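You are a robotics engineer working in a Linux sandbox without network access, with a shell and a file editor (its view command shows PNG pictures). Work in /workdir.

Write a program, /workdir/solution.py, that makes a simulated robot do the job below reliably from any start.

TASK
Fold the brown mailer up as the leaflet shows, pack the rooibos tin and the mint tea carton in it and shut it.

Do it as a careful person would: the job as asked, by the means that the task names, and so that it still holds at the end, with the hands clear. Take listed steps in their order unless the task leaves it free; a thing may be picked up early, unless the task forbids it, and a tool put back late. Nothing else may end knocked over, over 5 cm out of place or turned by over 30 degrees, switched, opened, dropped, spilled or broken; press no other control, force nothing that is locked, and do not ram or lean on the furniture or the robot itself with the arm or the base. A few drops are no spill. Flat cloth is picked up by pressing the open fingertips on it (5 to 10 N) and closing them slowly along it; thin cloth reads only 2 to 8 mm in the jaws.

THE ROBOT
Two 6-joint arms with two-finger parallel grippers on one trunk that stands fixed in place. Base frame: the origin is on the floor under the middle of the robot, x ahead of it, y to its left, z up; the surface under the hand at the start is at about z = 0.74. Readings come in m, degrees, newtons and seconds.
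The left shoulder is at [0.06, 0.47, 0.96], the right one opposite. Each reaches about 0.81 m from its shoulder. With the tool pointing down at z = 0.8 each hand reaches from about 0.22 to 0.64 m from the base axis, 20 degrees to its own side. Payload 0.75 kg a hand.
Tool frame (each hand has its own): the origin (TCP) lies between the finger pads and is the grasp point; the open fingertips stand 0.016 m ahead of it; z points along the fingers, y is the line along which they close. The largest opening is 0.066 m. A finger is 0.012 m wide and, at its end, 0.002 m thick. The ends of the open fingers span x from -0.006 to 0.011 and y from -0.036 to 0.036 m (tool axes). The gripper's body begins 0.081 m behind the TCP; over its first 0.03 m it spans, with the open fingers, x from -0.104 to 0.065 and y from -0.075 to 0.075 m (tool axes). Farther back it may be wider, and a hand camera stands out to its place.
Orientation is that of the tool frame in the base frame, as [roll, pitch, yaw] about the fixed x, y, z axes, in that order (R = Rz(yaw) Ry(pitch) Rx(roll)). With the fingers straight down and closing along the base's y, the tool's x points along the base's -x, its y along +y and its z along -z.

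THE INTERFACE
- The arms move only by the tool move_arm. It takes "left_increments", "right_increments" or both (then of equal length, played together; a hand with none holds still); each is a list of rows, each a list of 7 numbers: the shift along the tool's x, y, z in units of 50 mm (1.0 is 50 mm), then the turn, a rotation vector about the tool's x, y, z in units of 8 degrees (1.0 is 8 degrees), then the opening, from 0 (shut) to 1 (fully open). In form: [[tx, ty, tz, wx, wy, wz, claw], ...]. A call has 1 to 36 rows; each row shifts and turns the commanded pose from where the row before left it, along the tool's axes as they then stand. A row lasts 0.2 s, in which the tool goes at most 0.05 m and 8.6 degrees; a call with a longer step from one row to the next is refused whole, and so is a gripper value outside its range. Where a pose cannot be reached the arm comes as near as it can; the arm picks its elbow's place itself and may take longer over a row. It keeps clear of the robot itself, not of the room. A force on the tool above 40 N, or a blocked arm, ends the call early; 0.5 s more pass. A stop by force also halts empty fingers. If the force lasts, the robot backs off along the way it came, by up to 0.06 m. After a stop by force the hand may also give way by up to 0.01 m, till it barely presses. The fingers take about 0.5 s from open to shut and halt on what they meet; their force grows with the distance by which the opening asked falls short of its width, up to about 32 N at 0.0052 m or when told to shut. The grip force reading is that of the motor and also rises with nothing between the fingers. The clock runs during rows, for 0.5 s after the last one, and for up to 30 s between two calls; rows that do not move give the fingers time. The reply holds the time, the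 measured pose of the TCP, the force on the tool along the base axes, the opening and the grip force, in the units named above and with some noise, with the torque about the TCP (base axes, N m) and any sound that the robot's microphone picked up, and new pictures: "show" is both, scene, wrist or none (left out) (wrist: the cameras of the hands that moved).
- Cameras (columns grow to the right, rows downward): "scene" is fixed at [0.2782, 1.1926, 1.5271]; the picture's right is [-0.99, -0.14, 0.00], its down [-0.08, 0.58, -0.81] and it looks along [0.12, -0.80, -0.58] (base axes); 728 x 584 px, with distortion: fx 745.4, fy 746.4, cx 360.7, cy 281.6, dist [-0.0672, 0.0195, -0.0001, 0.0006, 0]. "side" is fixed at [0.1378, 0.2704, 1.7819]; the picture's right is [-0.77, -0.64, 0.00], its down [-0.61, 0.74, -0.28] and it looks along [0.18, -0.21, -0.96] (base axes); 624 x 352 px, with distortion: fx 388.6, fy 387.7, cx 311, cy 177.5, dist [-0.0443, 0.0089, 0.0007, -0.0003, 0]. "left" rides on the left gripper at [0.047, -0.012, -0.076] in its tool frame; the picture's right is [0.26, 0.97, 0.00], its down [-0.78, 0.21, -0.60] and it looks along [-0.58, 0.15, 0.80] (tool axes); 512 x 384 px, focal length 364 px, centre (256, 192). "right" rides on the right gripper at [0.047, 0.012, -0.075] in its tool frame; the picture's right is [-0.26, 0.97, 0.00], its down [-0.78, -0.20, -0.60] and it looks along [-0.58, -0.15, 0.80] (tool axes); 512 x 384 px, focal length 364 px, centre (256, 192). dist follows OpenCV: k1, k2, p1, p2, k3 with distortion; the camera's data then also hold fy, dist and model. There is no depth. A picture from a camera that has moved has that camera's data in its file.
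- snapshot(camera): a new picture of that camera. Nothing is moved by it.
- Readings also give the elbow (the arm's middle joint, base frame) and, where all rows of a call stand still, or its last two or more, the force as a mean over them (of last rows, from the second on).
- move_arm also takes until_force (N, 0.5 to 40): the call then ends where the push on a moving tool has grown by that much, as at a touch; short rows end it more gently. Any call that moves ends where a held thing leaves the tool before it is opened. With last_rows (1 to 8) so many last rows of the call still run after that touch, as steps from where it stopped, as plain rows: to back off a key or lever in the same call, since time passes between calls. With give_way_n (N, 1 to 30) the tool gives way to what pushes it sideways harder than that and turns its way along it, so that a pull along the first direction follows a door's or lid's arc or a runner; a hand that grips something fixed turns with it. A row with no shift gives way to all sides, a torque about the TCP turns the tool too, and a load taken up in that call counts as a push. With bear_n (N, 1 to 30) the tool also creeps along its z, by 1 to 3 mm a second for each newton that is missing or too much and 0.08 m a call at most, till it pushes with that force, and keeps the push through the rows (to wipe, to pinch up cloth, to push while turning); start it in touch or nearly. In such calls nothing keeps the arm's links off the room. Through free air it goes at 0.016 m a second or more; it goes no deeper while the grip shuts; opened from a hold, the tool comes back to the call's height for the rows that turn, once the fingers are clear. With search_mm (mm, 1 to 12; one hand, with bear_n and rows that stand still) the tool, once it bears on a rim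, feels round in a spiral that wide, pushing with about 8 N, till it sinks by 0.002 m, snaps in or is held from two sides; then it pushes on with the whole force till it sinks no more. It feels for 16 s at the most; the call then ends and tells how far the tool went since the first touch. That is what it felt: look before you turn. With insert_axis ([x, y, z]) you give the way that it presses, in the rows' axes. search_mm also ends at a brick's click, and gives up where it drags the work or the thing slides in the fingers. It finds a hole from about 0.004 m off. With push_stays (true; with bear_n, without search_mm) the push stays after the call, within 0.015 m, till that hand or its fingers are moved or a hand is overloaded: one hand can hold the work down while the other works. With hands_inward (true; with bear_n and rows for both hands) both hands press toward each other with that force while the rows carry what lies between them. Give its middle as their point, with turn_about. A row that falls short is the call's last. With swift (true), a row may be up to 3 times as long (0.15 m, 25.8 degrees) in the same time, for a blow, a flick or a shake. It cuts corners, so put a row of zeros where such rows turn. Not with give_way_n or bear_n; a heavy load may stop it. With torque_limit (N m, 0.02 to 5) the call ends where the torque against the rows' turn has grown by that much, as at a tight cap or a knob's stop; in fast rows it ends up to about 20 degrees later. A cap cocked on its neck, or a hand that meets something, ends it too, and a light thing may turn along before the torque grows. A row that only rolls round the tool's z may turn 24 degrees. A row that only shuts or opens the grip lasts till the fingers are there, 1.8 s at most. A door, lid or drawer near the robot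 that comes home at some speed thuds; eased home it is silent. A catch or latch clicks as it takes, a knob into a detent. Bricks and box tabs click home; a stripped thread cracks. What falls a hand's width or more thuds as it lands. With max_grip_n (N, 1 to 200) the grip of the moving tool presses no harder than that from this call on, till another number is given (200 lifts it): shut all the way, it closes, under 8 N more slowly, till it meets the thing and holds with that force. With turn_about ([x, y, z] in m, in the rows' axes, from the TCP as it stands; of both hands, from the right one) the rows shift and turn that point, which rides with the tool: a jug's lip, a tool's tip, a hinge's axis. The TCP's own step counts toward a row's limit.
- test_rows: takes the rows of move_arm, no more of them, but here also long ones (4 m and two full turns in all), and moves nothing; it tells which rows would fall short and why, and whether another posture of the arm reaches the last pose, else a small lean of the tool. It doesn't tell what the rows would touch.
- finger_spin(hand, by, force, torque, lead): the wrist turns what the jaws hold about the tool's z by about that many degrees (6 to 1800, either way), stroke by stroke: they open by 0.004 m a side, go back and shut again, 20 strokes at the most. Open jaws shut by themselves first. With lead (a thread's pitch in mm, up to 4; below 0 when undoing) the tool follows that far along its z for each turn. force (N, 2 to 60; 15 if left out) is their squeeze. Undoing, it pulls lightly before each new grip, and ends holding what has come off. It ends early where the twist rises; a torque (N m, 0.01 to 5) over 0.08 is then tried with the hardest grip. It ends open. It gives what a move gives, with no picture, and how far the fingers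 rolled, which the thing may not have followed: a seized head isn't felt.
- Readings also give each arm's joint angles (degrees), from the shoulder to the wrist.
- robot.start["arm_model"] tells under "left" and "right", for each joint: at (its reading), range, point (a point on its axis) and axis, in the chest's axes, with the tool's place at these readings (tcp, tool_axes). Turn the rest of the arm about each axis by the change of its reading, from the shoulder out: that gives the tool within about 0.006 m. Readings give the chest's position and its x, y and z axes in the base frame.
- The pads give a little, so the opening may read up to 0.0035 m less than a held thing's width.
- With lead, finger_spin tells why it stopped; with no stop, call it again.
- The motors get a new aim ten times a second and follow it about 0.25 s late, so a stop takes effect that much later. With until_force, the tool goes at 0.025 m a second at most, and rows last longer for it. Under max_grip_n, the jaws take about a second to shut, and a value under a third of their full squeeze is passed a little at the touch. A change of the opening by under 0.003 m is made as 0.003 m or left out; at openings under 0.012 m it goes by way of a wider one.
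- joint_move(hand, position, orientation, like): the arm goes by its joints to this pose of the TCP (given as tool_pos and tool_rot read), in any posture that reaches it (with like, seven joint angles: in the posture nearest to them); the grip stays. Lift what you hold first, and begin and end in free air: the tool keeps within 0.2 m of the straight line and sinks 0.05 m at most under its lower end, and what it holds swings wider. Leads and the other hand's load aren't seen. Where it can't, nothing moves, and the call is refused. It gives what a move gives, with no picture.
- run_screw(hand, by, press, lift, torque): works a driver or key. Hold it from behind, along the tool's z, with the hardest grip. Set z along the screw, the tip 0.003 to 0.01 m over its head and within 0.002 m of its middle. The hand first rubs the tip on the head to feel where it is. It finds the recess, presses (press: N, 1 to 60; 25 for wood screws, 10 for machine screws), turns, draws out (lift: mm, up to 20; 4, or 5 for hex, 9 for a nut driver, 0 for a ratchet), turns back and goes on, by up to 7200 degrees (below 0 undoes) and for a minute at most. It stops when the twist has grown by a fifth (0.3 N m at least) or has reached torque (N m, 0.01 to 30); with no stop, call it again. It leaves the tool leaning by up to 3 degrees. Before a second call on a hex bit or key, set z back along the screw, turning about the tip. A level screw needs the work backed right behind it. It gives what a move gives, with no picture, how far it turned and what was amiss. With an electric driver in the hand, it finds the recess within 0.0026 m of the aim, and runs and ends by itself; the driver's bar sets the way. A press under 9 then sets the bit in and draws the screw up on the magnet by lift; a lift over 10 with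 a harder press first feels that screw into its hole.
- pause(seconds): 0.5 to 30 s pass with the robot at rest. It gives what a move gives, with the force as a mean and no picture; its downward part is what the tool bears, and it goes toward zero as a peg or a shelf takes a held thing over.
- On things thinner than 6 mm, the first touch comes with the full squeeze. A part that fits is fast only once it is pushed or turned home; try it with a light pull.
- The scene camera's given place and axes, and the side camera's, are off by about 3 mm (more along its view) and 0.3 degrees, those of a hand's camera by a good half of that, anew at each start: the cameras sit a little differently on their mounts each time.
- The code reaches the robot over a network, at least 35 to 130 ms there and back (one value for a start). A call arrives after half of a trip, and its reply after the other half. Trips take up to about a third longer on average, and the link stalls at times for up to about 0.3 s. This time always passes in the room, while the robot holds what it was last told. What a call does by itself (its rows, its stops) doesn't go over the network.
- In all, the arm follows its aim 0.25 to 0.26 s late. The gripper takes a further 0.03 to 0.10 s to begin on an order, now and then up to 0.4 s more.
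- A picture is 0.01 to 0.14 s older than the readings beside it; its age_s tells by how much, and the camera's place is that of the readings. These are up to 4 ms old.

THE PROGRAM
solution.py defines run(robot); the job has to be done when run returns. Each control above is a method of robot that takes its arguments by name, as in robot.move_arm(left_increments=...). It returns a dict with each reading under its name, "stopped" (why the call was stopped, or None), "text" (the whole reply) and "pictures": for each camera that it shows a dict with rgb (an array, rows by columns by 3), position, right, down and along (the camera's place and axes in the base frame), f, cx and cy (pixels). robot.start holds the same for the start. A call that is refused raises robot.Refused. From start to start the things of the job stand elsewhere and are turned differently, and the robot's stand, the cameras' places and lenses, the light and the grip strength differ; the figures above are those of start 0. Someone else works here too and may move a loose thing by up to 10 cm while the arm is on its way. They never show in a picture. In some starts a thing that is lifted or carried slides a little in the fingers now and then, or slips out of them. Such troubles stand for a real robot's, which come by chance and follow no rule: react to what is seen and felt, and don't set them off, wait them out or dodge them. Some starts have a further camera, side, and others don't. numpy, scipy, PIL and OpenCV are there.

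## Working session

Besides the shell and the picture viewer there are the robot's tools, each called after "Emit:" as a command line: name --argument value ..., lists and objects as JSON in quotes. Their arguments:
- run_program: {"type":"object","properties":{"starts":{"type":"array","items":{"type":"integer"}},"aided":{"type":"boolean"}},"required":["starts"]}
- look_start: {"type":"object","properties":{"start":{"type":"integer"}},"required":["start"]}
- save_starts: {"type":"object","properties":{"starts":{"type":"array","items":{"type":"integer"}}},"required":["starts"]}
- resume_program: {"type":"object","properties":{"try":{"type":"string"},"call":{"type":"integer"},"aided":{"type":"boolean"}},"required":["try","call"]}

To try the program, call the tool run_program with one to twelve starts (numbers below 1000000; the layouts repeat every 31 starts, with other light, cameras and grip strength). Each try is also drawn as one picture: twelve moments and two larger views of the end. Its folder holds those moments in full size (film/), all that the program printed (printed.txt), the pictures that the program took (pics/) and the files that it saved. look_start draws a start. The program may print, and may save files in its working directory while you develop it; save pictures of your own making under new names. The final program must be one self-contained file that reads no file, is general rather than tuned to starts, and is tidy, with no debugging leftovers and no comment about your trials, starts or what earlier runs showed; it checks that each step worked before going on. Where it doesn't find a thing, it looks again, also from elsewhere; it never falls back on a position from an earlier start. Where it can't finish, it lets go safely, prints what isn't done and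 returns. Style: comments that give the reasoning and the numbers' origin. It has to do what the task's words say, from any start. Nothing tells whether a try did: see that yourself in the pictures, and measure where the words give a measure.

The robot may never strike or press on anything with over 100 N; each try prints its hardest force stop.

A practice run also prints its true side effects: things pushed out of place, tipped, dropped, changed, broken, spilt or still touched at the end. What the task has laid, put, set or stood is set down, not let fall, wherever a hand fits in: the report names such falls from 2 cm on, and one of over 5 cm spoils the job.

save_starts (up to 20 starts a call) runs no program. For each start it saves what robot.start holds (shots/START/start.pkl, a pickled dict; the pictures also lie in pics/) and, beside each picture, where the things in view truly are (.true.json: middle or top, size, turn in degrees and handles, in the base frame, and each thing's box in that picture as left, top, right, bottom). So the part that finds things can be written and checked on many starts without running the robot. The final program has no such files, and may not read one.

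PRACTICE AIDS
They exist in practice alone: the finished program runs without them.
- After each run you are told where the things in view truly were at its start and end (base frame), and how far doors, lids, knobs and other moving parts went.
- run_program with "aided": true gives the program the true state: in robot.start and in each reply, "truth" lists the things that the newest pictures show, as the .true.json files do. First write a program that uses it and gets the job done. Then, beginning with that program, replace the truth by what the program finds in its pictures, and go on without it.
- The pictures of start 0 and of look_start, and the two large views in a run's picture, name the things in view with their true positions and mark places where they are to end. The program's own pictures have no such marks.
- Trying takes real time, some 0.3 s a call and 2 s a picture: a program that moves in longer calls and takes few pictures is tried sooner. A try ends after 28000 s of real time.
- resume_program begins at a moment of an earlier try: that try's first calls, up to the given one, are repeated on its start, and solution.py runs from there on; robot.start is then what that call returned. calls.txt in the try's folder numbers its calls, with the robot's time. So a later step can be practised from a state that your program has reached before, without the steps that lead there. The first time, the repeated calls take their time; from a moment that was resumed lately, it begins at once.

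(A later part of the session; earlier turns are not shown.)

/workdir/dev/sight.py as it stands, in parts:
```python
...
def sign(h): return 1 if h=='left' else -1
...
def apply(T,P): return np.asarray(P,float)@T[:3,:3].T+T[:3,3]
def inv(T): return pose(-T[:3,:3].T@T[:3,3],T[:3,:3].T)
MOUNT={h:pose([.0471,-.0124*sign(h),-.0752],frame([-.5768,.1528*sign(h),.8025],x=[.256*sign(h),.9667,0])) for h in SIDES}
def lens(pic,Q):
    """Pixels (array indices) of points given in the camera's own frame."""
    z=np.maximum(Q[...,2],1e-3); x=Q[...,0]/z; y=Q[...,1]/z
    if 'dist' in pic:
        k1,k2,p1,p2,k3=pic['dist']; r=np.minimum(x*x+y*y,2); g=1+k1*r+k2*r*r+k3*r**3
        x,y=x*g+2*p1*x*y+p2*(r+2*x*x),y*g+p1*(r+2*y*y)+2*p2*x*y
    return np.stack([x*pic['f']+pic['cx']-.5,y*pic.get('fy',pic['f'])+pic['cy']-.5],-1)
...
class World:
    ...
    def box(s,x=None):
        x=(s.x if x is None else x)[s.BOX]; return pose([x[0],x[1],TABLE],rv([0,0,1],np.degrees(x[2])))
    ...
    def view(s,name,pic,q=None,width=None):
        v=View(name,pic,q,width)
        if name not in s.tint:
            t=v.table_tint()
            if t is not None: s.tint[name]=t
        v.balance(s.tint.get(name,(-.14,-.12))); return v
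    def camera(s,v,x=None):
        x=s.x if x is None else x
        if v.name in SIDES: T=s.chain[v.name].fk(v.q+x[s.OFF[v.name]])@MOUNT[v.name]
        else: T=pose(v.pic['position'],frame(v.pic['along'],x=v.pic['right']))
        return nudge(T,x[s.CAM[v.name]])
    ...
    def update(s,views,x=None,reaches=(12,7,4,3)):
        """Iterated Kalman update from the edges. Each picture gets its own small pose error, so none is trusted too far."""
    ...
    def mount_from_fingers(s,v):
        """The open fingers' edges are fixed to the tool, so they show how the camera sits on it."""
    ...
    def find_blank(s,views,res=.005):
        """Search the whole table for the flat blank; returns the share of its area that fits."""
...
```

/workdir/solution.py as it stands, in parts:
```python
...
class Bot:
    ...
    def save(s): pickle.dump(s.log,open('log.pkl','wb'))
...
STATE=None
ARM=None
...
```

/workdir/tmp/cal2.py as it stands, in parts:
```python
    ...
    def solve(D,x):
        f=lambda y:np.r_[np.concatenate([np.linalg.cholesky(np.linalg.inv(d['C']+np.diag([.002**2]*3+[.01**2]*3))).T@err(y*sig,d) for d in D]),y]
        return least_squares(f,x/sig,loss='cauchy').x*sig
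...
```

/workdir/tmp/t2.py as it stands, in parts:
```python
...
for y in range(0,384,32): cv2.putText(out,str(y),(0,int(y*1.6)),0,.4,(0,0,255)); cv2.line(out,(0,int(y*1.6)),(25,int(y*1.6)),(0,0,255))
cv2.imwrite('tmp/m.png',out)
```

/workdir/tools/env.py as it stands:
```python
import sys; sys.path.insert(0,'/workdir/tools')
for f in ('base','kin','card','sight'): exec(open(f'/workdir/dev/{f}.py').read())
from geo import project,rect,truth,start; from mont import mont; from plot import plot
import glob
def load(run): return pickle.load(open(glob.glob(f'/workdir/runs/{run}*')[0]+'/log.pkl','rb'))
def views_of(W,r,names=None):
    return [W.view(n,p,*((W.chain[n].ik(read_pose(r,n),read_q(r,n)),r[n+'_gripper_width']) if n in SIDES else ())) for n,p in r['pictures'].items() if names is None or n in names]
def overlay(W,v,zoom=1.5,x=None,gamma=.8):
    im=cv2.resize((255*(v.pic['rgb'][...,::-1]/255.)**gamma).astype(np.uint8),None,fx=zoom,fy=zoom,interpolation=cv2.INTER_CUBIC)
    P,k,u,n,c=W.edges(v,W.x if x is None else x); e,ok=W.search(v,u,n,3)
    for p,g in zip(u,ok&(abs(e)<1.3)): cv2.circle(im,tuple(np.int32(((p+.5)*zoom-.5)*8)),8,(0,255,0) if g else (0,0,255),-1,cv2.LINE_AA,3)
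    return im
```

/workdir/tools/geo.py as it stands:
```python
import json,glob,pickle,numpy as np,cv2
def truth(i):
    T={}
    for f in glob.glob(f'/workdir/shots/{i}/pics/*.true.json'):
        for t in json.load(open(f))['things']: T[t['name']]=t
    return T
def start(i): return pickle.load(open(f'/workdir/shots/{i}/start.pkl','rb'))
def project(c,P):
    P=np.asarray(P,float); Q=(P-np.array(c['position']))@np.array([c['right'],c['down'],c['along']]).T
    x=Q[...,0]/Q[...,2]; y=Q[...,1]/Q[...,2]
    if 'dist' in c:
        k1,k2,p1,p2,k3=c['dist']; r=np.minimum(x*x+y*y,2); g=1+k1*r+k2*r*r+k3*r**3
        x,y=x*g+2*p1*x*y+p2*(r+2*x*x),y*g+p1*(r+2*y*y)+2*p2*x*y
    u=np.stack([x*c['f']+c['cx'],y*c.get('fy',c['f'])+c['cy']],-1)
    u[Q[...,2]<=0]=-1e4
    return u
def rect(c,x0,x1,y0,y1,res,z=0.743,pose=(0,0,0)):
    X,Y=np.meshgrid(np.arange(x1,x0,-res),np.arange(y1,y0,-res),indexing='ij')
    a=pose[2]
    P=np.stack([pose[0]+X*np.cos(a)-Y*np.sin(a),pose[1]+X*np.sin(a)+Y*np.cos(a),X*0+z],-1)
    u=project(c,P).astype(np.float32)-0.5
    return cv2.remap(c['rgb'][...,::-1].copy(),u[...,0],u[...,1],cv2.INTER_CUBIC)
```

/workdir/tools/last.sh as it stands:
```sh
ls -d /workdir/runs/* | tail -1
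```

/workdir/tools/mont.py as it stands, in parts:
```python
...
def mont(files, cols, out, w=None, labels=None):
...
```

```bash
cd /workdir
cat > dev/base.py <<'EOF'
import numpy as np, cv2, pickle, time
from scipy.spatial.transform import Rotation as Rot
np.set_printoptions(precision=4, suppress=True, linewidth=200)
SIDES=('left','right')
X,Y,Z=np.eye(3)
def pose(p,R=np.eye(3)):
    T=np.eye(4); T[:3,:3]=R; T[:3,3]=p; return T
def unit(v):
    v=np.asarray(v,float); return v/np.linalg.norm(v)
def frame(z,x=None,y=None):
    z=unit(z)
    if x is not None:
        x=unit(np.asarray(x,float)-z*np.dot(x,z)); y=np.cross(z,x)
    else:
        y=unit(np.asarray(y,float)-z*np.dot(y,z)); x=np.cross(y,z)
    return np.array([x,y,z]).T
def rv(axis,deg): return cv2.Rodrigues(unit(axis)*np.radians(deg))[0]
def rotvec(R): return Rot.from_matrix(R).as_rotvec()
DOWN=frame([0,0,-1],x=[-1,0,0])
def read_pose(r,s): return pose(r[s+'_tool_pos'],Rot.from_euler('xyz',r[s+'_tool_rot'],degrees=True).as_matrix())
def between(A,B,t):
    return pose(A[:3,3]*(1-t)+B[:3,3]*t,A[:3,:3]@cv2.Rodrigues(rotvec(A[:3,:3].T@B[:3,:3])*t)[0])
def gap(A,B):
    return np.linalg.norm(A[:3,3]-B[:3,3]),np.degrees(np.linalg.norm(rotvec(A[:3,:3].T@B[:3,:3])))
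def row(A,B,g):
    D=np.linalg.inv(A)@B
    return [*(D[:3,3]/0.05),*(np.degrees(rotvec(D[:3,:3]))/8),float(g)]
def at(p,R,tip): return pose(np.asarray(p,float)-R@np.asarray(tip,float),R)
def mirror(T):
    M=np.diag([1,-1,1.]); return pose(M@T[:3,3],M@T[:3,:3]@M)
def sided(h,T): return T if h=='left' else mirror(T)
def other(h): return 'right' if h=='left' else 'left'
def tilt(az,deg,yaw):
    """Fingers down, turned by yaw, then leant by deg so that they point toward azimuth az."""
    return rv([np.sin(np.radians(az)),-np.cos(np.radians(az)),0],deg)@rv(Z,yaw)@DOWN
def shifted(T,d): return pose(T[:3,3]+d,T[:3,:3])
class Failed(Exception): pass
EOF
cat > dev/kin.py <<'EOF'
class Chain:
    J=[0,1,3,4,5,6]
    def __init__(s,m,chest=(0,0,0.96)):
        s.at=np.radians(np.array(m['at'])[s.J]); s.lim=np.radians(np.array(m['range'])[s.J])
        s.pt=np.array(m['point'])[s.J]+chest; s.ax=np.array([unit(m['axis'][j]) for j in s.J])
        U,_,V=np.linalg.svd(np.array(m['tool_axes']).T)
        s.T0=pose(np.array(m['tcp'])+chest,U@V)
        s.K=np.array([[[0,-a[2],a[1]],[a[2],0,-a[0]],[-a[1],a[0],0]] for a in s.ax]); s.K2=s.K@s.K
    def fk(s,q,full=False):
        d=(q-s.at)[:,None,None]; Rs=np.eye(3)+np.sin(d)*s.K+(1-np.cos(d))*s.K2
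        R=np.eye(3); p=np.zeros(3); P=np.empty((6,3)); A=np.empty((6,3))
        for i in range(6):
            P[i]=R@s.pt[i]+p; A[i]=R@s.ax[i]; R=R@Rs[i]; p=P[i]-R@s.pt[i]
        T=pose(p,R)@s.T0
        if not full: return T
        return T,np.vstack([np.cross(A,T[:3,3]-P).T,A.T]),P
    def ik(s,T,q,n=40):
        q=np.array(q,float)
        for _ in range(n):
            C,J,_=s.fk(q,True)
            e=np.r_[T[:3,3]-C[:3,3],rotvec(T[:3,:3]@C[:3,:3].T)]
            if np.abs(e).max()<1e-6: break
            d=J.T@np.linalg.solve(J@J.T+1e-6*np.eye(6),e)
            q+=d*min(1,0.4/np.abs(d).max())
        return q
    def posture(s,T):
        """Joint angles for a pose with the elbow up and the wrist bent down."""
        w=T[:3,3]-.2*T[:3,2]-s.pt[0]; a=-np.arctan2(w[1],w[0]); q=np.array([a,.5,1.4,0,1.2,0])
        q[5]=min(np.radians(np.arange(-180,180,60)),key=lambda r:gap(s.fk(np.r_[q[:5],r]),T)[1])
        q=s.ik(T,q)
        if q[4]<0: q[3:]=q[3]+np.pi,-q[4],q[5]+np.pi
        return (q+np.pi)%(2*np.pi)-np.pi
    def room(s,q): return np.degrees(np.minimum(q-s.lim[:,0],s.lim[:,1]-q).min())
def read_q(r,h): return np.radians(np.array(r[h+'_joint angles'])[Chain.J])
EOF
cat > dev/ctl.py <<'EOF'
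def lead(chain,q,way):
    """Degrees by which a joint's aim must lead it, going up (+1), down (-1) or standing (0)."""
    _,_,P=chain.fk(q,True); r=np.hypot(*(P[[2,4]]-P[1])[:,:2].T); load=(r[0]*.85+r[1]*1.25)*9.81-6.9
    up=np.array([.17,.75-.15*load,.45,.15,.1,.15]); down=np.array([-.17,-1.58-.25*load,-.48,-.22,-.38,-.12])
    return np.radians((up+down)/2+way*(up-down)/2)
class Arm:
    def __init__(s,name,start,world):
        s.name,s.chain,s.world=name,world.chain[name],world; s.read(start)
        s.cmd=read_pose(start,name); s.q=s.qm.copy(); s.way=np.zeros(6); s.trim=np.zeros(6); s.grip=round(s.width/.066,2)
    def read(s,r):
        s.qm=s.chain.ik(read_pose(r,s.name),read_q(r,s.name)); s.width=r[s.name+'_gripper_width']; s.force=np.array(r[s.name+'_contact_force'])
    @property
    def off(s): return s.world.x[s.world.OFF[s.name]]
    @property
    def now(s): return s.chain.fk(s.qm+s.off)
    @property
    def aim(s): return s.chain.fk(s.q+s.off)
    def line(s,targets,grip=None,v=.025,w=6,after=None):
        """Rows (joint angles, opening) along straight lines through the given true poses."""
        out=list(after or []); q,g=out[-1] if out else (s.q,s.grip); g=g if grip is None else grip; A=s.chain.fk(q+s.off); q=q+s.off
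        for B in targets if isinstance(targets,list) else [targets]:
            d,a=gap(A,B); n=max(1,int(np.ceil(max(d/v,a/w)-1e-6)))
            for k in range(n):
                T=between(A,B,(k+1)/n); q=s.chain.ik(T,q)
                if gap(s.chain.fk(q),T)[0]>2e-4 or s.chain.room(q-s.off)<2: raise Failed(f'{s.name} hand cannot reach {T[:3,3].round(3)} {np.degrees(q).round()}')
                out.append((q-s.off,g))
            A=B
        return out
    def swing(s,T,grip=None,v=.04,after=None):
        """Rows to a pose, by even turns of the joints; slower toward the end so that the arm does not overrun."""
        out=list(after or []); q0,g=out[-1] if out else (s.q,s.grip); g=g if grip is None else grip
        q1=s.chain.posture(T)-s.off
        if gap(s.chain.fk(q1+s.off),T)[0]>2e-4 or s.chain.room(q1)<2: raise Failed(f'{s.name} hand cannot reach {T[:3,3].round(3)} {np.degrees(q1).round()}')
        F=[s.chain.fk(q0+(q1-q0)*t) for t in np.linspace(0,1,9)]; n=int(np.ceil(8*max(max(d/v,a/7) for d,a in map(gap,F,F[1:]))))
        steps=np.cumsum([.5]+[1]*max(n-1,0)+[.5,.2]); return out+[(q0+(q1-q0)*t/steps[-1],g) for t in steps]
    def stay(s,n=1,grip=None,after=None):
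        out=list(after or []); q,g=out[-1] if out else (s.q,s.grip); return out+[(q,g if grip is None else grip)]*n
    def poses(s,rows,press=False):
        """The poses to command so that the joints, held back by their friction, pass through the rows."""
        out=[]; there=(s.q if press else s.qm).copy(); A=s.cmd
        for q,g in rows:
            move=abs(q-there)>np.radians(.08); way=np.where(move,np.sign(q-there),s.way); s.trim[way!=s.way]=0; s.way=way; there[move]=q[move]
            B=s.chain.fk(q+lead(s.chain,q,s.way)+s.trim); d,a=gap(A,B); n=int(np.ceil(max(d/.049,a/7.9,1e-9)))
            out.append([(between(A,B,(k+1)/n),g) for k in range(n)]); A=B; s.q,s.grip=q,g
        return out
class Bot:
    def __init__(s,robot):
        s.robot=robot; s.r=robot.start; s.n=0; s.log=[]
        if STATE:
            s.__dict__.update(pickle.loads(STATE)); s.W=World({h:Chain(ARM[h]) for h in SIDES}); s.W.__dict__.update(s.w)
            s.arm={h:Arm(h,s.r,s.W) for h in SIDES}
            for h in SIDES: s.arm[h].__dict__.update(s.a[h])
        else:
            s.W=World({h:Chain(robot.start['arm_model'][h]) for h in SIDES}); s.arm={h:Arm(h,s.r,s.W) for h in SIDES}
        s.left,s.right=s.arm['left'],s.arm['right']
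    def took(s,r,tag,hands=()):
        s.r=r; s.n+=1
        for a in s.arm.values(): a.read(r)
        B=inv(s.W.box())
        for h in hands:
            a=s.arm[h]; M=B@a.now; C=B@a.aim
            print(f"#{s.n} {tag} {h[0]} t={r['clock']:.0f}",(M[:3,3]*1e3).round(1),'err',((M[:3,3]-C[:3,3])*1e3).round(1),f'{gap(M,C)[1]:.1f}d F',a.force.round(),f'w {a.width*1e3:.1f}',(r['stopped'] or '')[:60])
        odd={k:v for k,v in r.items() if not k.startswith(('left_','right_','chest')) and k not in ('clock','text','pictures','truth','stopped') and 'allow a turn' not in k}
        if odd: print('  ODD',odd)
        if r.get('truth') and r['pictures']: print('   ',angles(r))
        s.log.append(dict(tag=tag,r=r,n=s.n)); s.note()
    def note(s):
        s.log[-1]['state']=pickle.dumps(dict(w={k:v for k,v in s.W.__dict__.items() if k!='chain'},a={h:{k:v for k,v in a.__dict__.items() if k not in ('chain','world')} for h,a in s.arm.items()},n=s.n,**{k:v for k,v in s.__dict__.items() if k.startswith('m_')}))
    def run(s,left=None,right=None,tag='',press=(),**kw):
        plans={h:list(p) for h,p in (('left',left),('right',right)) if p}; n=max(map(len,plans.values()))
        P={h:s.arm[h].poses(p+[p[-1]]*(n-len(p)),h in press) for h,p in plans.items()}; flat={h:[] for h in P}
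        for i in range(n):
            m=max(len(P[h][i]) for h in P)
            for h in P: flat[h]+=P[h][i]+[P[h][i][-1]]*(m-len(P[h][i]))
        n=len(next(iter(flat.values())))
        for i in range(0,n,36):
            args=dict(kw)
            if i+36<n: args.pop('show',None)
            for h in P:
                a=s.arm[h]; args[h+'_increments']=rows=[]
                for B,g in flat[h][i:i+36]: rows.append(row(a.cmd,B,g)); a.cmd=B
            r=s.robot.move_arm(**args); s.took(r,tag,P if i+36>=n or r['stopped'] else ())
            if r['stopped'] or any('out of reach' in k for k in r): raise Failed(f"stopped: {r['stopped']}")
        return r
    def views(s,names=None):
        return [s.W.view(n,p,*((s.arm[n].qm,s.arm[n].width) if n in SIDES else ())) for n,p in s.r['pictures'].items() if names is None or n in names]
    def look(s,names=None,wide=False):
        out=[s.W.look([v],wide) for v in s.views(names)]; print('    look',out,(s.W.x[s.W.BOX]*[1e3,1e3,57.3]).round(1)); s.note(); return out
    def settle(s,hands,tol=.0012,n=3,**kw):
        for _ in range(n):
            P={}
            for h in hands:
                a=s.arm[h]
                if gap(a.now,a.aim)[0]>tol:
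                    e=a.q-a.qm; a.trim+=.7*e*(np.sign(e)==a.way); P[h]=a.stay(1)
            if not P: break
            s.run(**P,tag='settle',**kw)
    def calibrate(s):
        W=s.W; V=s.views()
        for v in V:
            if v.name in SIDES: W.mount_from_fingers(v)
        F=[v for v in V if v.name not in SIDES]; W.find_blank(F)
        for v in F: W.look([v])
        for k,(p,az,deg,yaw) in enumerate(CAL):
            B=W.box(); P={}
            for h in SIDES:
                R=tilt(az,deg,yaw); C=pose([0,0,0],R)@MOUNT['left']; T=shifted(sided(h,pose(-C[:3,3]-p[2]*C[:3,2],R)),apply(B,[p[0],p[1]*sign(h),0]))
                P[h]=s.arm[h].stay(2,after=s.arm[h].swing(T,1))
            s.run(**P,show='wrist',tag='cal'); s.look(wide=k<2)
CAL=[((0,.13,.33),0,0,0),((.0,.13,.27),-90,25,-60),((.02,.14,.22),-90,40,-10),((.0,.16,.22),0,0,-30),((.04,.13,.26),180,10,-10),((0,.17,.2),-60,25,-120)]
EOF
cat > dev/devrun.py <<'EOF'
def short(n): return ''.join(w[0] for w in n.replace('brown mailer ','').split())
TRUE={'front wall':'front','back wall':'back','lid':'lid','lid flap':'tuck','tuck flap':'tuck'}
for _s,_S in (('left','L'),('right','R')): TRUE.update({f'{_s} front ear':'fear'+_S,f'{_s} back ear':'bear'+_S,f'{_s} lid wing':'wing'+_S,f'{_s} outer wall':'outer'+_S,f'{_s} wall top':'top'+_S,f'{_s} inner wall':'inner'+_S})
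def true_angles(r): return {TRUE.get(t['name'][13:],t['name']):t['now'] for t in r.get('truth',[]) if 'now' in t and t['name'].startswith('brown')}
def angles(r):
    m={t['name']:t for t in r.get('truth',[])}.get('brown mailer')
    return (f"TRUE box {m['centre']} {m['yaw']+90} tilt {m['tilt']} " if m else 'TRUE ')+' '.join(f"{k}={t:.0f}" for k,t in sorted(true_angles(r).items()) if abs(t)>0.6)
import sys, traceback
def run(robot):
    old=sys.stdout; sys.stdout=open('out.txt','w'); b=None
    try: b=Bot(robot); job(b)
    except Exception: traceback.print_exc(file=sys.stdout); print(traceback.format_exc()[-300:],file=old)
    finally:
        if b: pickle.dump(b.log,open('log.pkl','wb'))
        sys.stdout.close(); sys.stdout=old
EOF
cat > tools/mk.py <<'EOF'
# usage: mk.py script[,script..] [try call]  -> solution.py (dev build, optional embedded state for resume)
import sys,pickle,glob
import numpy as np
src=''.join(open(f'/workdir/dev/{f}.py').read()+'\n' for f in ('base','kin','card','sight','ctl','devrun'))
st=None; arm=None
if len(sys.argv)>2:
    R=glob.glob(f'/workdir/runs/{sys.argv[2]}*')[0]
    L=pickle.load(open(R+'/log.pkl','rb')); st=[l for l in L if l.get('n')==int(sys.argv[3])][-1]['state']
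    arm=pickle.load(open(f"/workdir/shots/{int(R.split('start')[1].split('_')[0])%31}/start.pkl",'rb'))['arm_model']
open('/workdir/solution.py','w').write(src+f'STATE={st!r}\nARM={arm!r}\n'+''.join(open(f'/workdir/dev/{f}.py').read()+'\n' for f in sys.argv[1].split(',')))
EOF
sed -i "s/for f in ('base','kin','card','sight')/STATE=None\nfor f in ('base','kin','card','sight','ctl','devrun')/" tools/env.py
cat > dev/e8.py <<'EOF'
def job(b):
    b.calibrate()
    L,R=b.left,b.right
    obs=[pose([.36,.02,1.08],tilt(90,20,-90)),pose([.36,.13,1.0],tilt(-90,10,-90))]
    T=lambda roll:pose([.37,-.05,.89],frame([0,1,-.1],x=[0,0,1])@rv(Z,roll))
    b.run(left=L.swing(obs[1]),right=R.swing(pose([.37,-.2,.95],DOWN)))
    q=R.chain.posture(T(0)); r0=np.degrees(q[5])
    for o,g in ((0,1),(1,1),(0,0)):
        b.run(left=L.swing(obs[o]))
        for k in np.arange(-150,151,30)*(1 if o==0 else -1):
            b.run(right=R.stay(2,after=R.swing(T(r0-k),g)),left=L.stay(),show='both',tag='hull')
EOF
cat > tmp/t.py <<'EOF'
exec(open('/workdir/tools/env.py').read())
S=start(23); C={h:Chain(S['arm_model'][h]) for h in SIDES}
for p,az,deg,yaw in CAL:
  for h in SIDES:
    R=tilt(az,deg,yaw); c=pose([0,0,0],R)@MOUNT['left']; T=shifted(sided(h,pose(-c[:3,3]-p[2]*c[:3,2],R)),[.33+p[0],p[1]*sign(h),.74]); print(h,T[:3,3],np.degrees(C[h].posture(T)).round())
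for T in [pose([.36,.02,1.08],tilt(90,20,-90)),pose([.36,.13,1.0],tilt(-90,10,-90))]:
    q=C['left'].posture(T); print(np.degrees(q).round(),gap(C['left'].fk(q),T),(T@MOUNT['left'])[:3,2:].T)
for r in (0,30): print(np.degrees(C['right'].posture(pose([.37,-.05,.89],frame([0,1,-.1],x=[0,0,1])@rv(Z,r)))).round())
print({t['name'] for i in range(31) for t in truth(i).values() if 'mailer' in t['name']})
EOF
python3 tmp/t.py
```

```text
left [0.1868 0.092  0.9296] [ 71.  12. 100.   0.  68.  71.]
right [ 0.1868 -0.092   0.9296] [ 71.  12. 100.   0.  68.  71.]
left [0.2507 0.262  0.8346] [ 33.  -1. 146.  47.  29. -67.]
right [ 0.2507 -0.262   0.8346] [ 33.  -1. 146.  47.  29. -67.]
left [0.2677 0.1998 0.8222] [ 34.  11. 142.  88.  32. -55.]
right [ 0.2677 -0.1998  0.8222] [ 34.  11. 142.  88.  32. -55.]
left [0.2503 0.1815 0.8413] [ 57.  12. 119.   0.  48.  27.]
right [ 0.2503 -0.1815  0.8413] [ 57.  12. 119.   0.  48.  27.]
left [0.2887 0.121  0.8898] [53. 22. 94.  8. 71. 40.]
right [ 0.2887 -0.121   0.8898] [53. 22. 94.  8. 71. 40.]
left [0.3327 0.2654 0.7962] [  30.   12.  139.   62.   14. -149.]
right [ 0.3327 -0.2654  0.7962] [  30.   12.  139.   62.   14. -149.]
[ 60.  61.  -8. -12. 144. -38.] (np.float64(0.07748012934358947), np.float64(2.8903091771194434)) [[ 0.1528 -0.2675 -0.9514]
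 [ 0.3476  0.0385  1.1668]]
[ 46.  14.  84.   7.  75. -46.] (np.float64(7.233665747521604e-08), np.float64(3.680205317808905e-06)) [[ 0.1528 -0.7074 -0.6901]
 [ 0.3476  0.1894  1.0659]]
[ 36.  36. 113. 119.  67.  27.]
[ 36.  36. 113. 119.  67.  57.]
{'brown mailer lid', 'brown mailer inside', 'brown mailer right front ear', 'brown mailer right wall top', 'brown mailer right inner wall', 'brown mailer', 'brown mailer left front ear', 'brown mailer left inner wall', 'brown mailer right back ear', 'brown mailer front wall', 'brown mailer left lid wing', 'brown mailer left back ear', 'brown mailer left outer wall', 'brown mailer tuck flap', 'brown mailer back wall', 'brown mailer right outer wall', 'brown mailer left wall top', 'brown mailer right lid wing'}
```

```bash
cd /workdir && python3 - <<'EOF'
s=open('dev/ctl.py').read()
i=s.index("        for k,(p,az,deg,yaw) in enumerate(CAL)")
s=s[:i]+'''        for k,(p,az,deg,yaw) in enumerate(CAL):
            B=W.box(); P={h:s.arm[h].stay(2,after=s.arm[h].swing(B@sided(h,pose(p,tilt(az,deg,yaw))),1)) for h in SIDES}
            s.run(**P,show='wrist',tag='cal'); s.look(wide=k<2)
CAL=[((-.04,.16,.2),0,0,-20),((.02,.17,.13),180,20,-10),((-.04,.14,.09),0,0,10),((.02,.2,.1),-90,20,-20),((-.01,.21,.13),0,0,-75),((.08,.18,.13),0,0,-125)]
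'''
open('dev/ctl.py','w').write(s)
EOF
cat > dev/e8.py <<'EOF'
OBS=[pose([.34,.14,1.06],tilt(90,10,-90)),pose([.35,.22,.99],tilt(-90,0,-90))]
def job(b):
    b.calibrate()
    L,R=b.left,b.right
    T=lambda roll,y:pose([.36,y,.89],frame([0,1,-.1],x=[0,0,1])@rv(Z,roll))
    b.run(left=L.swing(OBS[0]),right=R.swing(pose([.37,-.2,.95],DOWN)))
    for o,g,y in ((0,1,.12),(1,1,.05),(0,0,.09)):
        r0=np.degrees(R.chain.posture(T(0,y))[5])
        if o==1: b.run(right=R.line(shifted(R.aim,[0,-.07,0])))
        b.run(left=L.swing(OBS[o]))
        for k in np.arange(-150,151,30)*(1 if o==0 else -1):
            b.run(right=R.stay(2,after=R.swing(T(k-r0,y),g)),left=L.stay(),show='both',tag='hull')
EOF
cat > tmp/t.py <<'EOF'
exec(open('/workdir/tools/env.py').read()); exec(open('dev/e8.py').read())
S=start(23); C={h:Chain(S['arm_model'][h]) for h in SIDES}
for p,az,deg,yaw in CAL:
    T=shifted(pose(p,tilt(az,deg,yaw)),[.33,0,.74]); print(np.degrees(C['left'].posture(T)).round())
for T in OBS:
    q=C['left'].posture(T); print(np.degrees(q).round(),gap(C['left'].fk(q),T))
for r in (0,30): print(np.degrees(C['right'].posture(pose([.36,.12,.89],frame([0,1,-.1],x=[0,0,1])@rv(Z,r)))).round())
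EOF
python3 tmp/t.py; python3 tools/mk.py e8
```

```text
[ 53.   9. 102.   0.  69.  33.]
[40. 29. 87. 13. 79. 26.]
[ 55.  22. 106.   0.  52.  65.]
[ 35.  15. 118.  27.  38.  -6.]
[ 45.  12. 113.  -0.  55. -30.]
[ 40.  26.  90.  -0.  64. -85.]
[ 52.  21.  62.  -6. 105. -39.] (np.float64(1.2557554608935026e-08), np.float64(1.7988851907794025e-07))
[ 41.   6.  96.  -0.  78. -49.] (np.float64(7.357934717443044e-11), np.float64(1.0137486077894814e-09))
[ 53.  50.  81. 126.  49.  37.]
[ 53.  50.  81. 126.  49.  67.]
```

Emit:
run_program --starts '[23]' --aided true

```text
start 23: the program ran to its end; ended at 116 s after 44 calls; force stops 0; side effects: none; picture: runs/013_start23/film.png
truly, at the start (base frame, m): brown mailer middle [0.354, 0.008, 0.741], turned -88.0 degrees; rooibos tin middle [0.506, 0.273, 0.749], turned -129.0 degrees; brown mailer inside top [0.358, 0.008, 0.743], turned -88.0 degrees; mint tea carton middle [0.276, -0.292, 0.749], turned -69.0 degrees; brown mailer left outer wall middle [0.351, 0.138, 0.741], turned to -0.0 degrees (shut 90.0, open 0.0); brown mailer left wall top middle [0.35, 0.173, 0.741], turned to 0.0 degrees (shut 90.0, open 0.0); brown mailer left inner wall middle [0.349, 0.207, 0.741], turned to 0.0 degrees (shut 90.0, open 0.0); brown mailer left front ear middle [0.265, 0.126, 0.741], turned to -0.0 degrees (shut 90.0, open 0.0); brown mailer right wall top middle [0.359, -0.156, 0.741], turned to 0.0 degrees (shut 90.0, open 0.0); brown mailer right front ear middle [0.271, -0.114, 0.741], turned to -0.0 degrees (shut 90.0, open 0.0); brown mailer right outer wall middle [0.358, -0.122, 0.741], turned to -0.0 degrees (shut 90.0, open 0.0); brown mailer right inner wall middle [0.36, -0.191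, 0.741], turned to 0.0 degrees (shut 90.0, open 0.0); brown mailer left back ear middle [0.438, 0.131, 0.741], turned to 0.0 degrees (shut 90.0, open 0.0); brown mailer right back ear middle [0.444, -0.109, 0.741], turned to 0.0 degrees (shut 90.0, open 0.0); brown mailer front wall middle [0.267, 0.006, 0.741], turned to 0.0 degrees (shut 90.0, open 0.0); brown mailer back wall middle [0.443, 0.011, 0.741], turned to -0.0 degrees (shut 90.0, open 0.0)
truly, at the end (base frame, m): brown mailer middle [0.354, 0.008, 0.741], turned -88.0 degrees; rooibos tin middle [0.506, 0.273, 0.749], turned -129.0 degrees; brown mailer inside top [0.358, 0.008, 0.743], turned -88.0 degrees; mint tea carton middle [0.276, -0.292, 0.749], turned -69.0 degrees; brown mailer left outer wall middle [0.351, 0.138, 0.741], turned to -0.0 degrees (shut 90.0, open 0.0); brown mailer left wall top middle [0.35, 0.173, 0.741], turned to 0.0 degrees (shut 90.0, open 0.0); brown mailer left back ear middle [0.438, 0.131, 0.741], turned to 0.0 degrees (shut 90.0, open 0.0); brown mailer left front ear middle [0.265, 0.126, 0.741], turned to -0.0 degrees (shut 90.0, open 0.0); brown mailer back wall middle [0.443, 0.011, 0.741], turned to -0.0 degrees (shut 90.0, open 0.0); brown mailer front wall middle [0.267, 0.006, 0.741], turned to 0.0 degrees (shut 90.0, open 0.0); brown mailer left inner wall middle [0.349, 0.207, 0.741], turned to 0.0 degrees (shut 90.0, open 0.0); brown mailer left lid wing middle [0.526, 0.123, 0.741], turned to 0.0 degrees (shut 90.0, open 0.0); brown mailer lid middle [0.529, 0.013, 0.741], turned to -0.0 degrees (shut 90.0, open 0.0); brown mailer right outer wall middle [0.358, -0.122, 0.741], turned to -0.0 degrees (shut 90.0, open 0.0); brown mailer right back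 ear middle [0.444, -0.109, 0.741], turned to 0.0 degrees (shut 90.0, open 0.0); brown mailer right front ear middle [0.271, -0.114, 0.741], turned to -0.0 degrees (shut 90.0, open 0.0)
truly, parts that move: brown mailer left outer wall turns from 90 (shut) to 0 (open) degrees: -0 at the start, -0 to -0 on the way, -0 at the end; brown mailer left wall top turns from 90 (shut) to 0 (open) degrees: 0 at the start, 0 to 0 on the way, 0 at the end; brown mailer left inner wall turns from 90 (shut) to 0 (open) degrees: 0 at the start, 0 to 0 on the way, 0 at the end; brown mailer left front ear turns from 90 (shut) to 0 (open) degrees: -0 at the start, -0 to -0 on the way, -0 at the end; brown mailer right wall top turns from 90 (shut) to 0 (open) degrees: 0 at the start, 0 to 0 on the way, 0 at the end; brown mailer right front ear turns from 90 (shut) to 0 (open) degrees: -0 at the start, -0 to -0 on the way, -0 at the end; brown mailer right outer wall turns from 90 (shut) to 0 (open) degrees: -0 at the start, -0 to -0 on the way, -0 at the end; brown mailer right inner wall turns from 90 (shut) to 0 (open) degrees: 0 at the start, 0 to 0 on the way, 0 at the end
```

```bash
cd /workdir && R=$(sh tools/last.sh); echo $R; grep -v TRUE $R/out.txt | cut -c1-150 | head -70
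```

```text
/workdir/runs/013_start23
#1 cal l t=3 [-40.7 159.9 199.9] err [-0.7 -0.1 -0.1] 0.3d F [  8. -10.  -0.] w 66.0 
#1 cal r t=3 [ -40.4 -160.3  197.4] err [-0.4 -0.3 -2.6] 0.4d F [2. 3. 5.] w 66.0 
    look [(194, 216), (197, 216)] [358.9  10.4   1.4]
#2 cal l t=6 [ 20.9 170.2 130.6] err [0.9 0.2 0.6] 0.2d F [-10.   7.  -1.] w 66.0 
#2 cal r t=6 [  20.8 -169.6  130.5] err [0.8 0.4 0.5] 0.2d F [-11.  -7.  -1.] w 66.0 
    look [(106, 131), (112, 130)] [357.   13.2   1.5]
#3 cal l t=9 [-39.3 139.2  90.1] err [ 0.7 -0.8  0.1] 0.4d F [ 8. -9. -3.] w 66.0 
#3 cal r t=9 [ -39.4 -140.6   91.5] err [ 0.6 -0.6  1.5] 0.3d F [ 8.  8. -2.] w 66.0 
    look [(127, 178), (152, 179)] [357.6  13.3   1.5]
#4 cal l t=12 [ 18.9 199.4  99.4] err [-1.1 -0.6 -0.6] 0.5d F [10. -6. -3.] w 66.0 
#4 cal r t=12 [  20.3 -199.8  101.7] err [0.3 0.2 1.7] 0.4d F [ 7.  6. -3.] w 66.0 
    look [(165, 184), (168, 189)] [356.8  13.3   1.8]
#5 cal l t=15 [ -8.8 209.  130.7] err [ 1.2 -1.   0.7] 0.4d F [ 1.  0. -8.] w 66.0 
#5 cal r t=15 [  -8.9 -209.4  131.9] err [1.1 0.6 1.9] 0.5d F [-1. -0. -6.] w 66.0 
    look [(274, 299), (263, 288)] [356.9  13.1   1.8]
#6 cal l t=19 [ 81.3 180.3 131.1] err [1.3 0.3 1.1] 0.1d F [-11.   7.  -1.] w 66.0 
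#6 cal r t=19 [  80.  -179.7  129.7] err [ 0.   0.3 -0.3] 0.1d F [-11.  -8.  -1.] w 66.0 
    look [(262, 288), (271, 288)] [357.4  13.7   2. ]
#7  l t=24 [-13.8 125.9 320.4] err [-0.9 -0.9  0.4] 0.5d F [ 2. -1. -4.] w 66.0 
#7  r t=24 [   4.8 -212.7  211.5] err [-0.4  1.4  1.5] 0.6d F [ 9.  7. -0.] w 66.0 
#8  l t=25 [-13.6 126.5 320.1] err [-0.7 -0.3  0.1] 0.2d F [-8.  9. -4.] w 66.0 
#9 hull l t=32 [-12.4 125.7 318.9] err [ 0.6 -1.1 -1.1] 0.1d F [-1.  2.  2.] w 66.0 
#9 hull r t=32 [  6.4 106.9 150.2] err [0.  0.8 0.2] 0.2d F [-4. -7.  4.] w 66.0 
#10 hull l t=35 [-13.4 126.3 319.1] err [-0.5 -0.5 -0.9] 0.2d F [ 10. -14.   6.] w 66.0 
#10 hull r t=35 [  4.5 106.7 147.1] err [-1.8  0.6 -2.9] 0.6d F [-2. -1.  3.] w 66.0 
#11 hull l t=37 [-12.  126.8 320.1] err [ 1.  -0.   0.1] 0.3d F [-9. 12. -7.] w 66.0 
#11 hull r t=37 [  5.7 105.8 150. ] err [-0.6 -0.3 -0. ] 0.4d F [ 5.  6. -6.] w 66.0 
#12 hull l t=40 [-13.4 126.7 320.4] err [-0.4 -0.1  0.4] 0.2d F [  9. -10.   2.] w 66.0 
#12 hull r t=40 [  8.3 106.9 149.8] err [ 1.9  0.8 -0.2] 0.4d F [-3. -3.  4.] w 66.0 
#13 hull l t=42 [-12.4 126.4 321. ] err [ 0.6 -0.4  1. ] 0.2d F [  8. -10.   3.] w 66.0 
#13 hull r t=42 [  7.  105.6 150.5] err [ 0.7 -0.5  0.5] 0.2d F [ 6.  8. -5.] w 66.0 
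#14 hull l t=45 [-12.4 126.5 321.3] err [ 0.6 -0.3  1.3] 0.4d F [  8. -10.   6.] w 66.0 
#14 hull r t=45 [  7.7 106.5 149.5] err [ 1.3  0.4 -0.5] 0.2d F [-4. -4.  3.] w 66.0 
#15 hull l t=48 [-12.4 126.7 320.8] err [ 0.5 -0.1  0.8] 0.4d F [  8. -11.   6.] w 66.0 
#15 hull r t=48 [  4.8 106.8 150.5] err [-1.5  0.7  0.5] 0.3d F [ 7. 10. -6.] w 66.0 
#16 hull l t=50 [-12.5 127.8 316.7] err [ 0.4  1.  -3.3] 0.8d F [-6.  8. -4.] w 66.0 
#16 hull r t=50 [  7.2 105.1 148.2] err [ 0.9 -1.  -1.8] 0.4d F [2. 2. 2.] w 66.0 
#17 hull l t=53 [-11.4 125.8 320.8] err [ 1.5 -1.   0.8] 0.4d F [ 2. -1. -4.] w 66.0 
#17 hull r t=53 [  6.4 106.5 149.2] err [ 0.   0.4 -0.8] 0.6d F [ -7. -10.   4.] w 66.0 
#18 hull l t=55 [-13.  127.3 320.9] err [-0.1  0.5  0.9] 0.1d F [ 4. -6. -1.] w 66.0 
#18 hull r t=55 [  5.9 105.  149.4] err [-0.5 -1.1 -0.6] 0.4d F [ 1.  2. -5.] w 66.0 
#19 hull l t=58 [-13.9 127.  321.3] err [-1.   0.3  1.3] 0.2d F [ 6. -7.  3.] w 66.0 
#19 hull r t=58 [  7.9 106.6 150. ] err [ 1.6  0.5 -0. ] 0.3d F [-5. -6.  4.] w 66.0 
#20  r t=59 [  3.6  37.1 151.3] err [-0.3  1.   1.3] 0.4d F [ 7.  9. -6.] w 66.0 
#21  l t=61 [  0.  205.1 251.1] err [ 0.2 -1.2  1.1] 0.2d F [ 9. -8.  2.] w 66.0 
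#22 hull l t=62 [ -0.2 205.6 250.9] err [-0.  -0.8  0.9] 0.1d F [ 9. -9.  1.] w 66.0 
#22 hull r t=62 [  3.6  36.6 148.4] err [-0.3  0.5 -1.6] 0.5d F [-6. -5.  3.] w 66.0 
#23 hull l t=65 [ -0.3 206.1 250.9] err [-0.1 -0.3  0.9] 0.1d F [ 6. -8.  1.] w 66.0 
#23 hull r t=65 [  4.4  35.5 149.8] err [ 0.5 -0.6 -0.2] 0.3d F [ 6.  7. -7.] w 66.0 
#24 hull l t=67 [ -0.3 206.3 251. ] err [-0.2 -0.1  1. ] 0.1d F [ 6. -6.  1.] w 66.0 
#24 hull r t=67 [  4.4  36.9 148.5] err [ 0.5  0.7 -1.5] 0.2d F [-5. -5.  4.] w 66.0 
#25 hull l t=70 [ -0.3 206.5 251.2] err [-0.2  0.1  1.2] 0.1d F [ 6. -5.  0.] w 66.0 
#25 hull r t=70 [  4.2  35.9 150. ] err [ 0.3 -0.3 -0. ] 0.4d F [ 5.  5. -6.] w 66.0 
#26 hull l t=72 [ -0.4 206.6 251.4] err [-0.3  0.2  1.4] 0.1d F [ 5. -4. -0.] w 66.0 
#26 hull r t=72 [  4.3  35.6 150.5] err [ 0.4 -0.5  0.5] 0.3d F [ 6.  6. -6.] w 66.0 
#27 hull l t=75 [  0.3 206.4 249.7] err [ 0.5  0.1 -0.3] 0.2d F [ 0. -1.  4.] w 66.0 
#27 hull r t=75 [  4.9  36.6 148.4] err [ 1.   0.5 -1.6] 0.4d F [-3. -2.  2.] w 66.0 
#28 hull l t=77 [  0.2 205.6 249.7] err [ 0.4 -0.8 -0.3] 0.3d F [-6.  7. -5.] w 66.0 
#28 hull r t=77 [  3.2  35.3 149.8] err [-0.7 -0.8 -0.2] 0.4d F [ 7.  8. -7.] w 66.0 
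#29 hull l t=80 [ -0.4 207.2 249.5] err [-0.2  0.8 -0.5] 0.2d F [ 8. -7.  2.] w 66.0 
#29 hull r t=80 [  5.1  35.8 148.4] err [ 1.2 -0.4 -1.6] 0.4d F [-4. -5.  2.] w 66.0 
#30 hull l t=82 [  0.3 206.6 249.3] err [ 0.5  0.3 -0.7] 0.3d F [-7.  6. -2.] w 66.0 
#30 hull r t=82 [  4.5  36.4 152.8] err [0.6 0.3 2.8] 0.1d F [ 2.  1. -7.] w 66.0 
#31 hull l t=85 [  0.5 206.3 249.6] err [ 0.7 -0.1 -0.4] 0.2d F [-5.  4. -2.] w 66.0 
#31 hull r t=85 [  4.4  34.8 147. ] err [ 0.5 -1.3 -3. ] 0.6d F [2. 2. 2.] w 66.0 
#32 hull l t=87 [  0.7 206.1 249.7] err [ 0.8 -0.3 -0.3] 0.2d F [-3.  3. -1.] w 66.0 
#32 hull r t=87 [  3.9  38.2 153.3] err [-0.   2.1  3.3] 0.4d F [ 3.  2. -6.] w 66.0 
#33  l t=89 [-12.5 127.4 320. ] err [ 0.4  0.6 -0. ] 0.3d F [-9. 11. -8.] w 66.0 
#34 hull l t=91 [-12.6 126.6 320.1] err [ 0.3 -0.2  0.1] 0.3d F [-7. 10. -7.] w 66.0 
#34 hull r t=91 [  4.6  75.4 148.8] err [-0.7 -0.7 -1.2] 0.5d F [ -6. -10.   5.] w 0.0 
```

```bash
cd /workdir && cat > tmp/hull.py <<'EOF'
exec(open('/workdir/tools/env.py').read())
def world_at(l,st):
    W=World({h:Chain(start(st%31)['arm_model'][h]) for h in SIDES}); W.__dict__.update(pickle.loads(l['state'])['w']); return W
L=[l for l in load('013') if l['tag']=='hull' and l['r']['pictures']]; W=world_at(L[0],23); print(len(L),L[0]['r']['pictures'].keys())
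g=np.mgrid[-120:81:1.5,-90:91:1.5,-200:25:1.5]; shape=g.shape[1:]; P=g.reshape(3,-1).T/1e3
ims=[]
for name,sel in (('open',L[:22]),('shut',L[22:])):
    out=np.zeros(len(P),np.uint8)
    for l in sel:
        r=l['r']; T=W.chain['right'].fk(W.chain['right'].ik(read_pose(r,'right'),read_q(r,'right'))+W.x[W.OFF['right']])
        v=views_of(W,r,['left'])[0]; bg=(np.exp(v.light)>95)|((v.card|v.green)&(np.exp(v.light)>70))
        bg=cv2.erode(bg.astype(np.uint8),np.ones((2,2),np.uint8))>0
        Q=apply(inv(W.camera(v))@T,P); u=np.round(lens(v.pic,Q)).astype(int); ok=(Q[:,2]>.02)&(u>=0).all(1)&(u<[512,384]).all(1)
        out[ok]+=bg[u[ok,1],u[ok,0]]
        if len(ims)<8 and l['n']%2==0 and name=='open': ims.append((255*(v.pic['rgb'][...,::-1]/255.)**.55).astype(np.uint8))
    np.save(f'tmp/hull_{name}.npy',(out<1).reshape(shape))
rowsI=[]
for name in ('open','shut'):
    H=np.load(f'tmp/hull_{name}.npy'); tiles=[]
    for ax,(a0,lab) in ((1,(-120,'x')),(0,(-90,'y'))):
        im=H.sum(ax).T.astype(float); im=(255-np.clip(im*4+60*(im>0),0,255)).astype(np.uint8); im=cv2.cvtColor(cv2.resize(im,None,fx=3,fy=3,interpolation=0),cv2.COLOR_GRAY2BGR)
        for t in range(-200,100,20):
            c=int((t-a0)*2+1.5); cv2.line(im,(c,0),(c,999),(0,0,255) if t==0 else (255,180,100)); cv2.putText(im,f'{t}',(c,10),0,.35,(0,0,255))
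            c=int((t+200)*2+1.5); cv2.line(im,(0,c),(999,c),(0,0,255) if t==0 else (255,180,100)); cv2.putText(im,f'{t}',(0,c),0,.35,(0,0,255))
        tiles.append(im)
    rowsI.append(np.hstack(tiles))
A=np.hstack(rowsI); mont(ims,4,'tmp/a.png',A.shape[1]//4); B=cv2.imread('tmp/a.png'); cv2.imwrite('tmp/m.png',np.vstack([A[:,:B.shape[1]],B]))
EOF
cat >> tools/env.py <<'EOF'
def world_at(l,st):
    W=World({h:Chain(start(st%31)['arm_model'][h]) for h in SIDES}); W.__dict__.update(pickle.loads(l['state'])['w']); return W
EOF
python3 tmp/hull.py
```

```text
33 dict_keys(['scene', 'right', 'left'])
```

View /workdir/tmp/m.png

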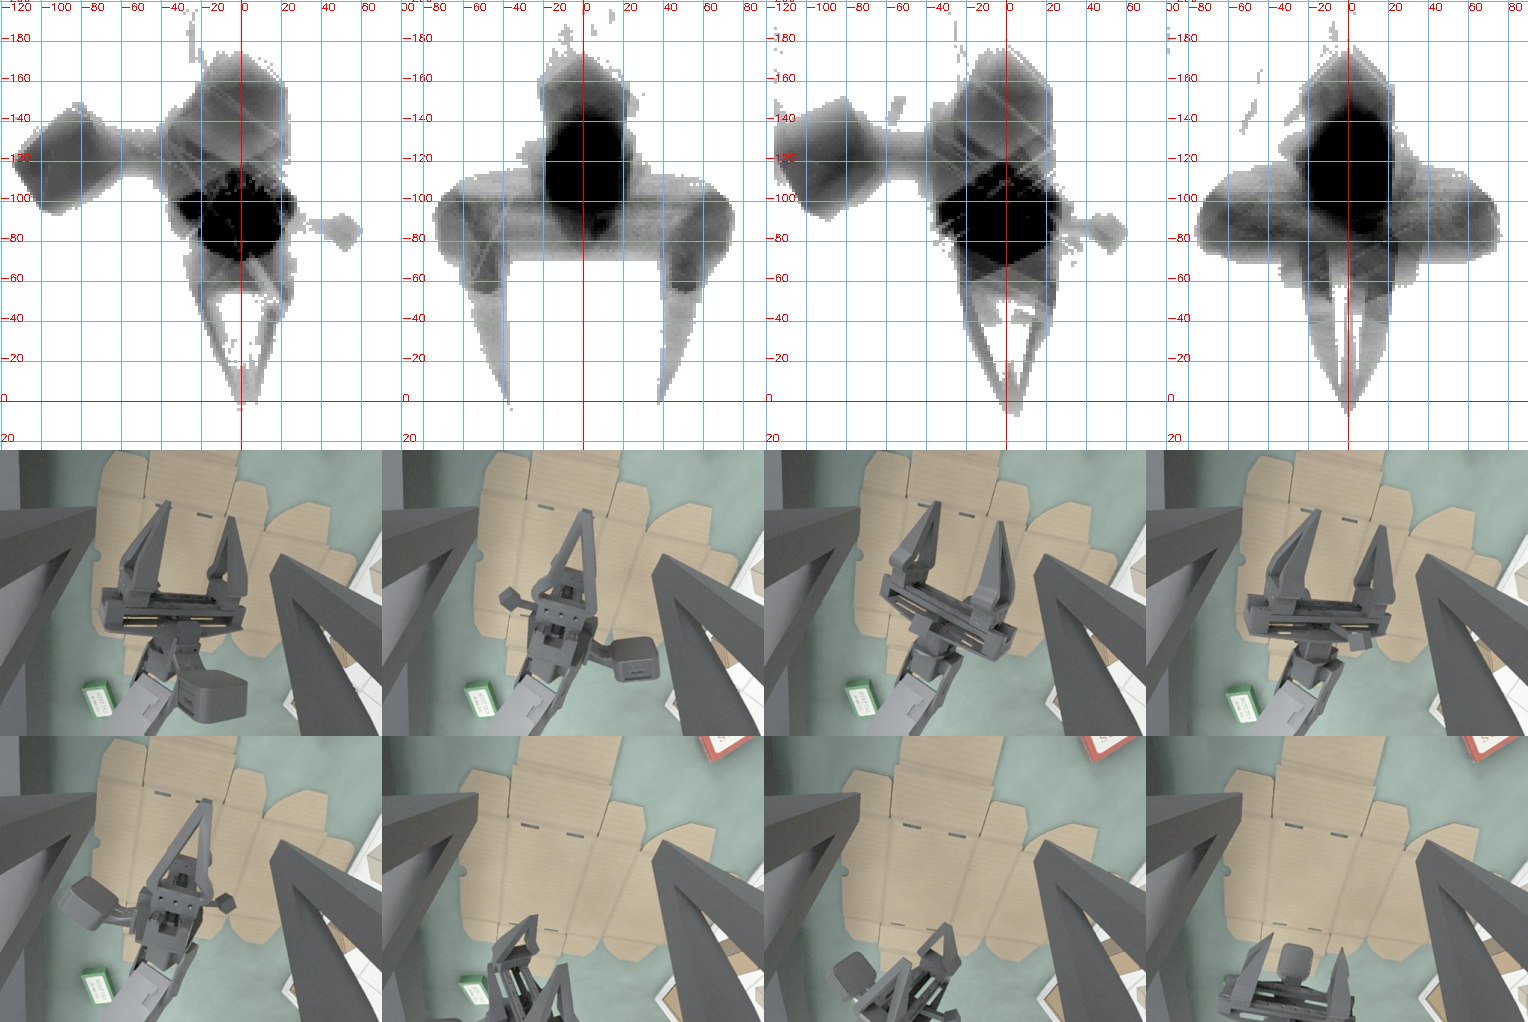

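```bash
cd /workdir
cat > dev/e9.py <<'EOF'
TIP=np.array([.003,0,.0164])
def job(b):
    L,R=b.left,b.right; B=b.W.box()
    Rr=tilt(90,25,0); LOW=np.array([.003,-.036,.0164]); IN=np.array([.003,-.033,.0164])
    b.run(left=L.swing(B@at([0,.03,.015],DOWN,TIP),0),right=R.swing(B@at([0,-.238,.012],Rr,LOW)))
    for z in (.006,.003,0,-.003,-.005): b.run(left=L.line(B@at([0,.03,z],DOWN,TIP),v=.005),tag='hold',press=['left'])
    for z in (.004,.002,.001,0,-.001,-.002):
        b.run(right=R.line(B@at([0,-.238,z],Rr,LOW),v=.005),tag='down'); print('     tip',(apply(inv(B)@R.now,LOW)*1e3).round(1))
    b.run(right=R.line(B@at([0,-.238,.0005],Rr,LOW),v=.005),tag='up',show='both'); print('     tip',(apply(inv(B)@R.now,IN)*1e3).round(1))
    for y in (-.231,-.229,-.227,-.226):
        b.run(right=R.line(B@at([0,y,.002],Rr,IN),v=.005),tag='in'); print('     tip',(apply(inv(B)@R.now,IN)*1e3).round(1))
    arc=lambda a,r:B@at([0,-.0983-r*np.cos(np.radians(a)),.002+r*np.sin(np.radians(a))],Rr,IN)
    for a in (5,10,15,20,30,40):
        b.run(right=R.line([arc(a-2.5,.1275),arc(a,.1275)],v=.005),tag=f'arc{a}',show='both')
    b.run(right=R.line([arc(40,.14),arc(30,.15)],v=.01),tag='free',show='both')
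    b.run(right=R.stay(20),tag='free',show='both')
EOF
python3 tools/mk.py e9 013 6
```

```text
(no output)
```

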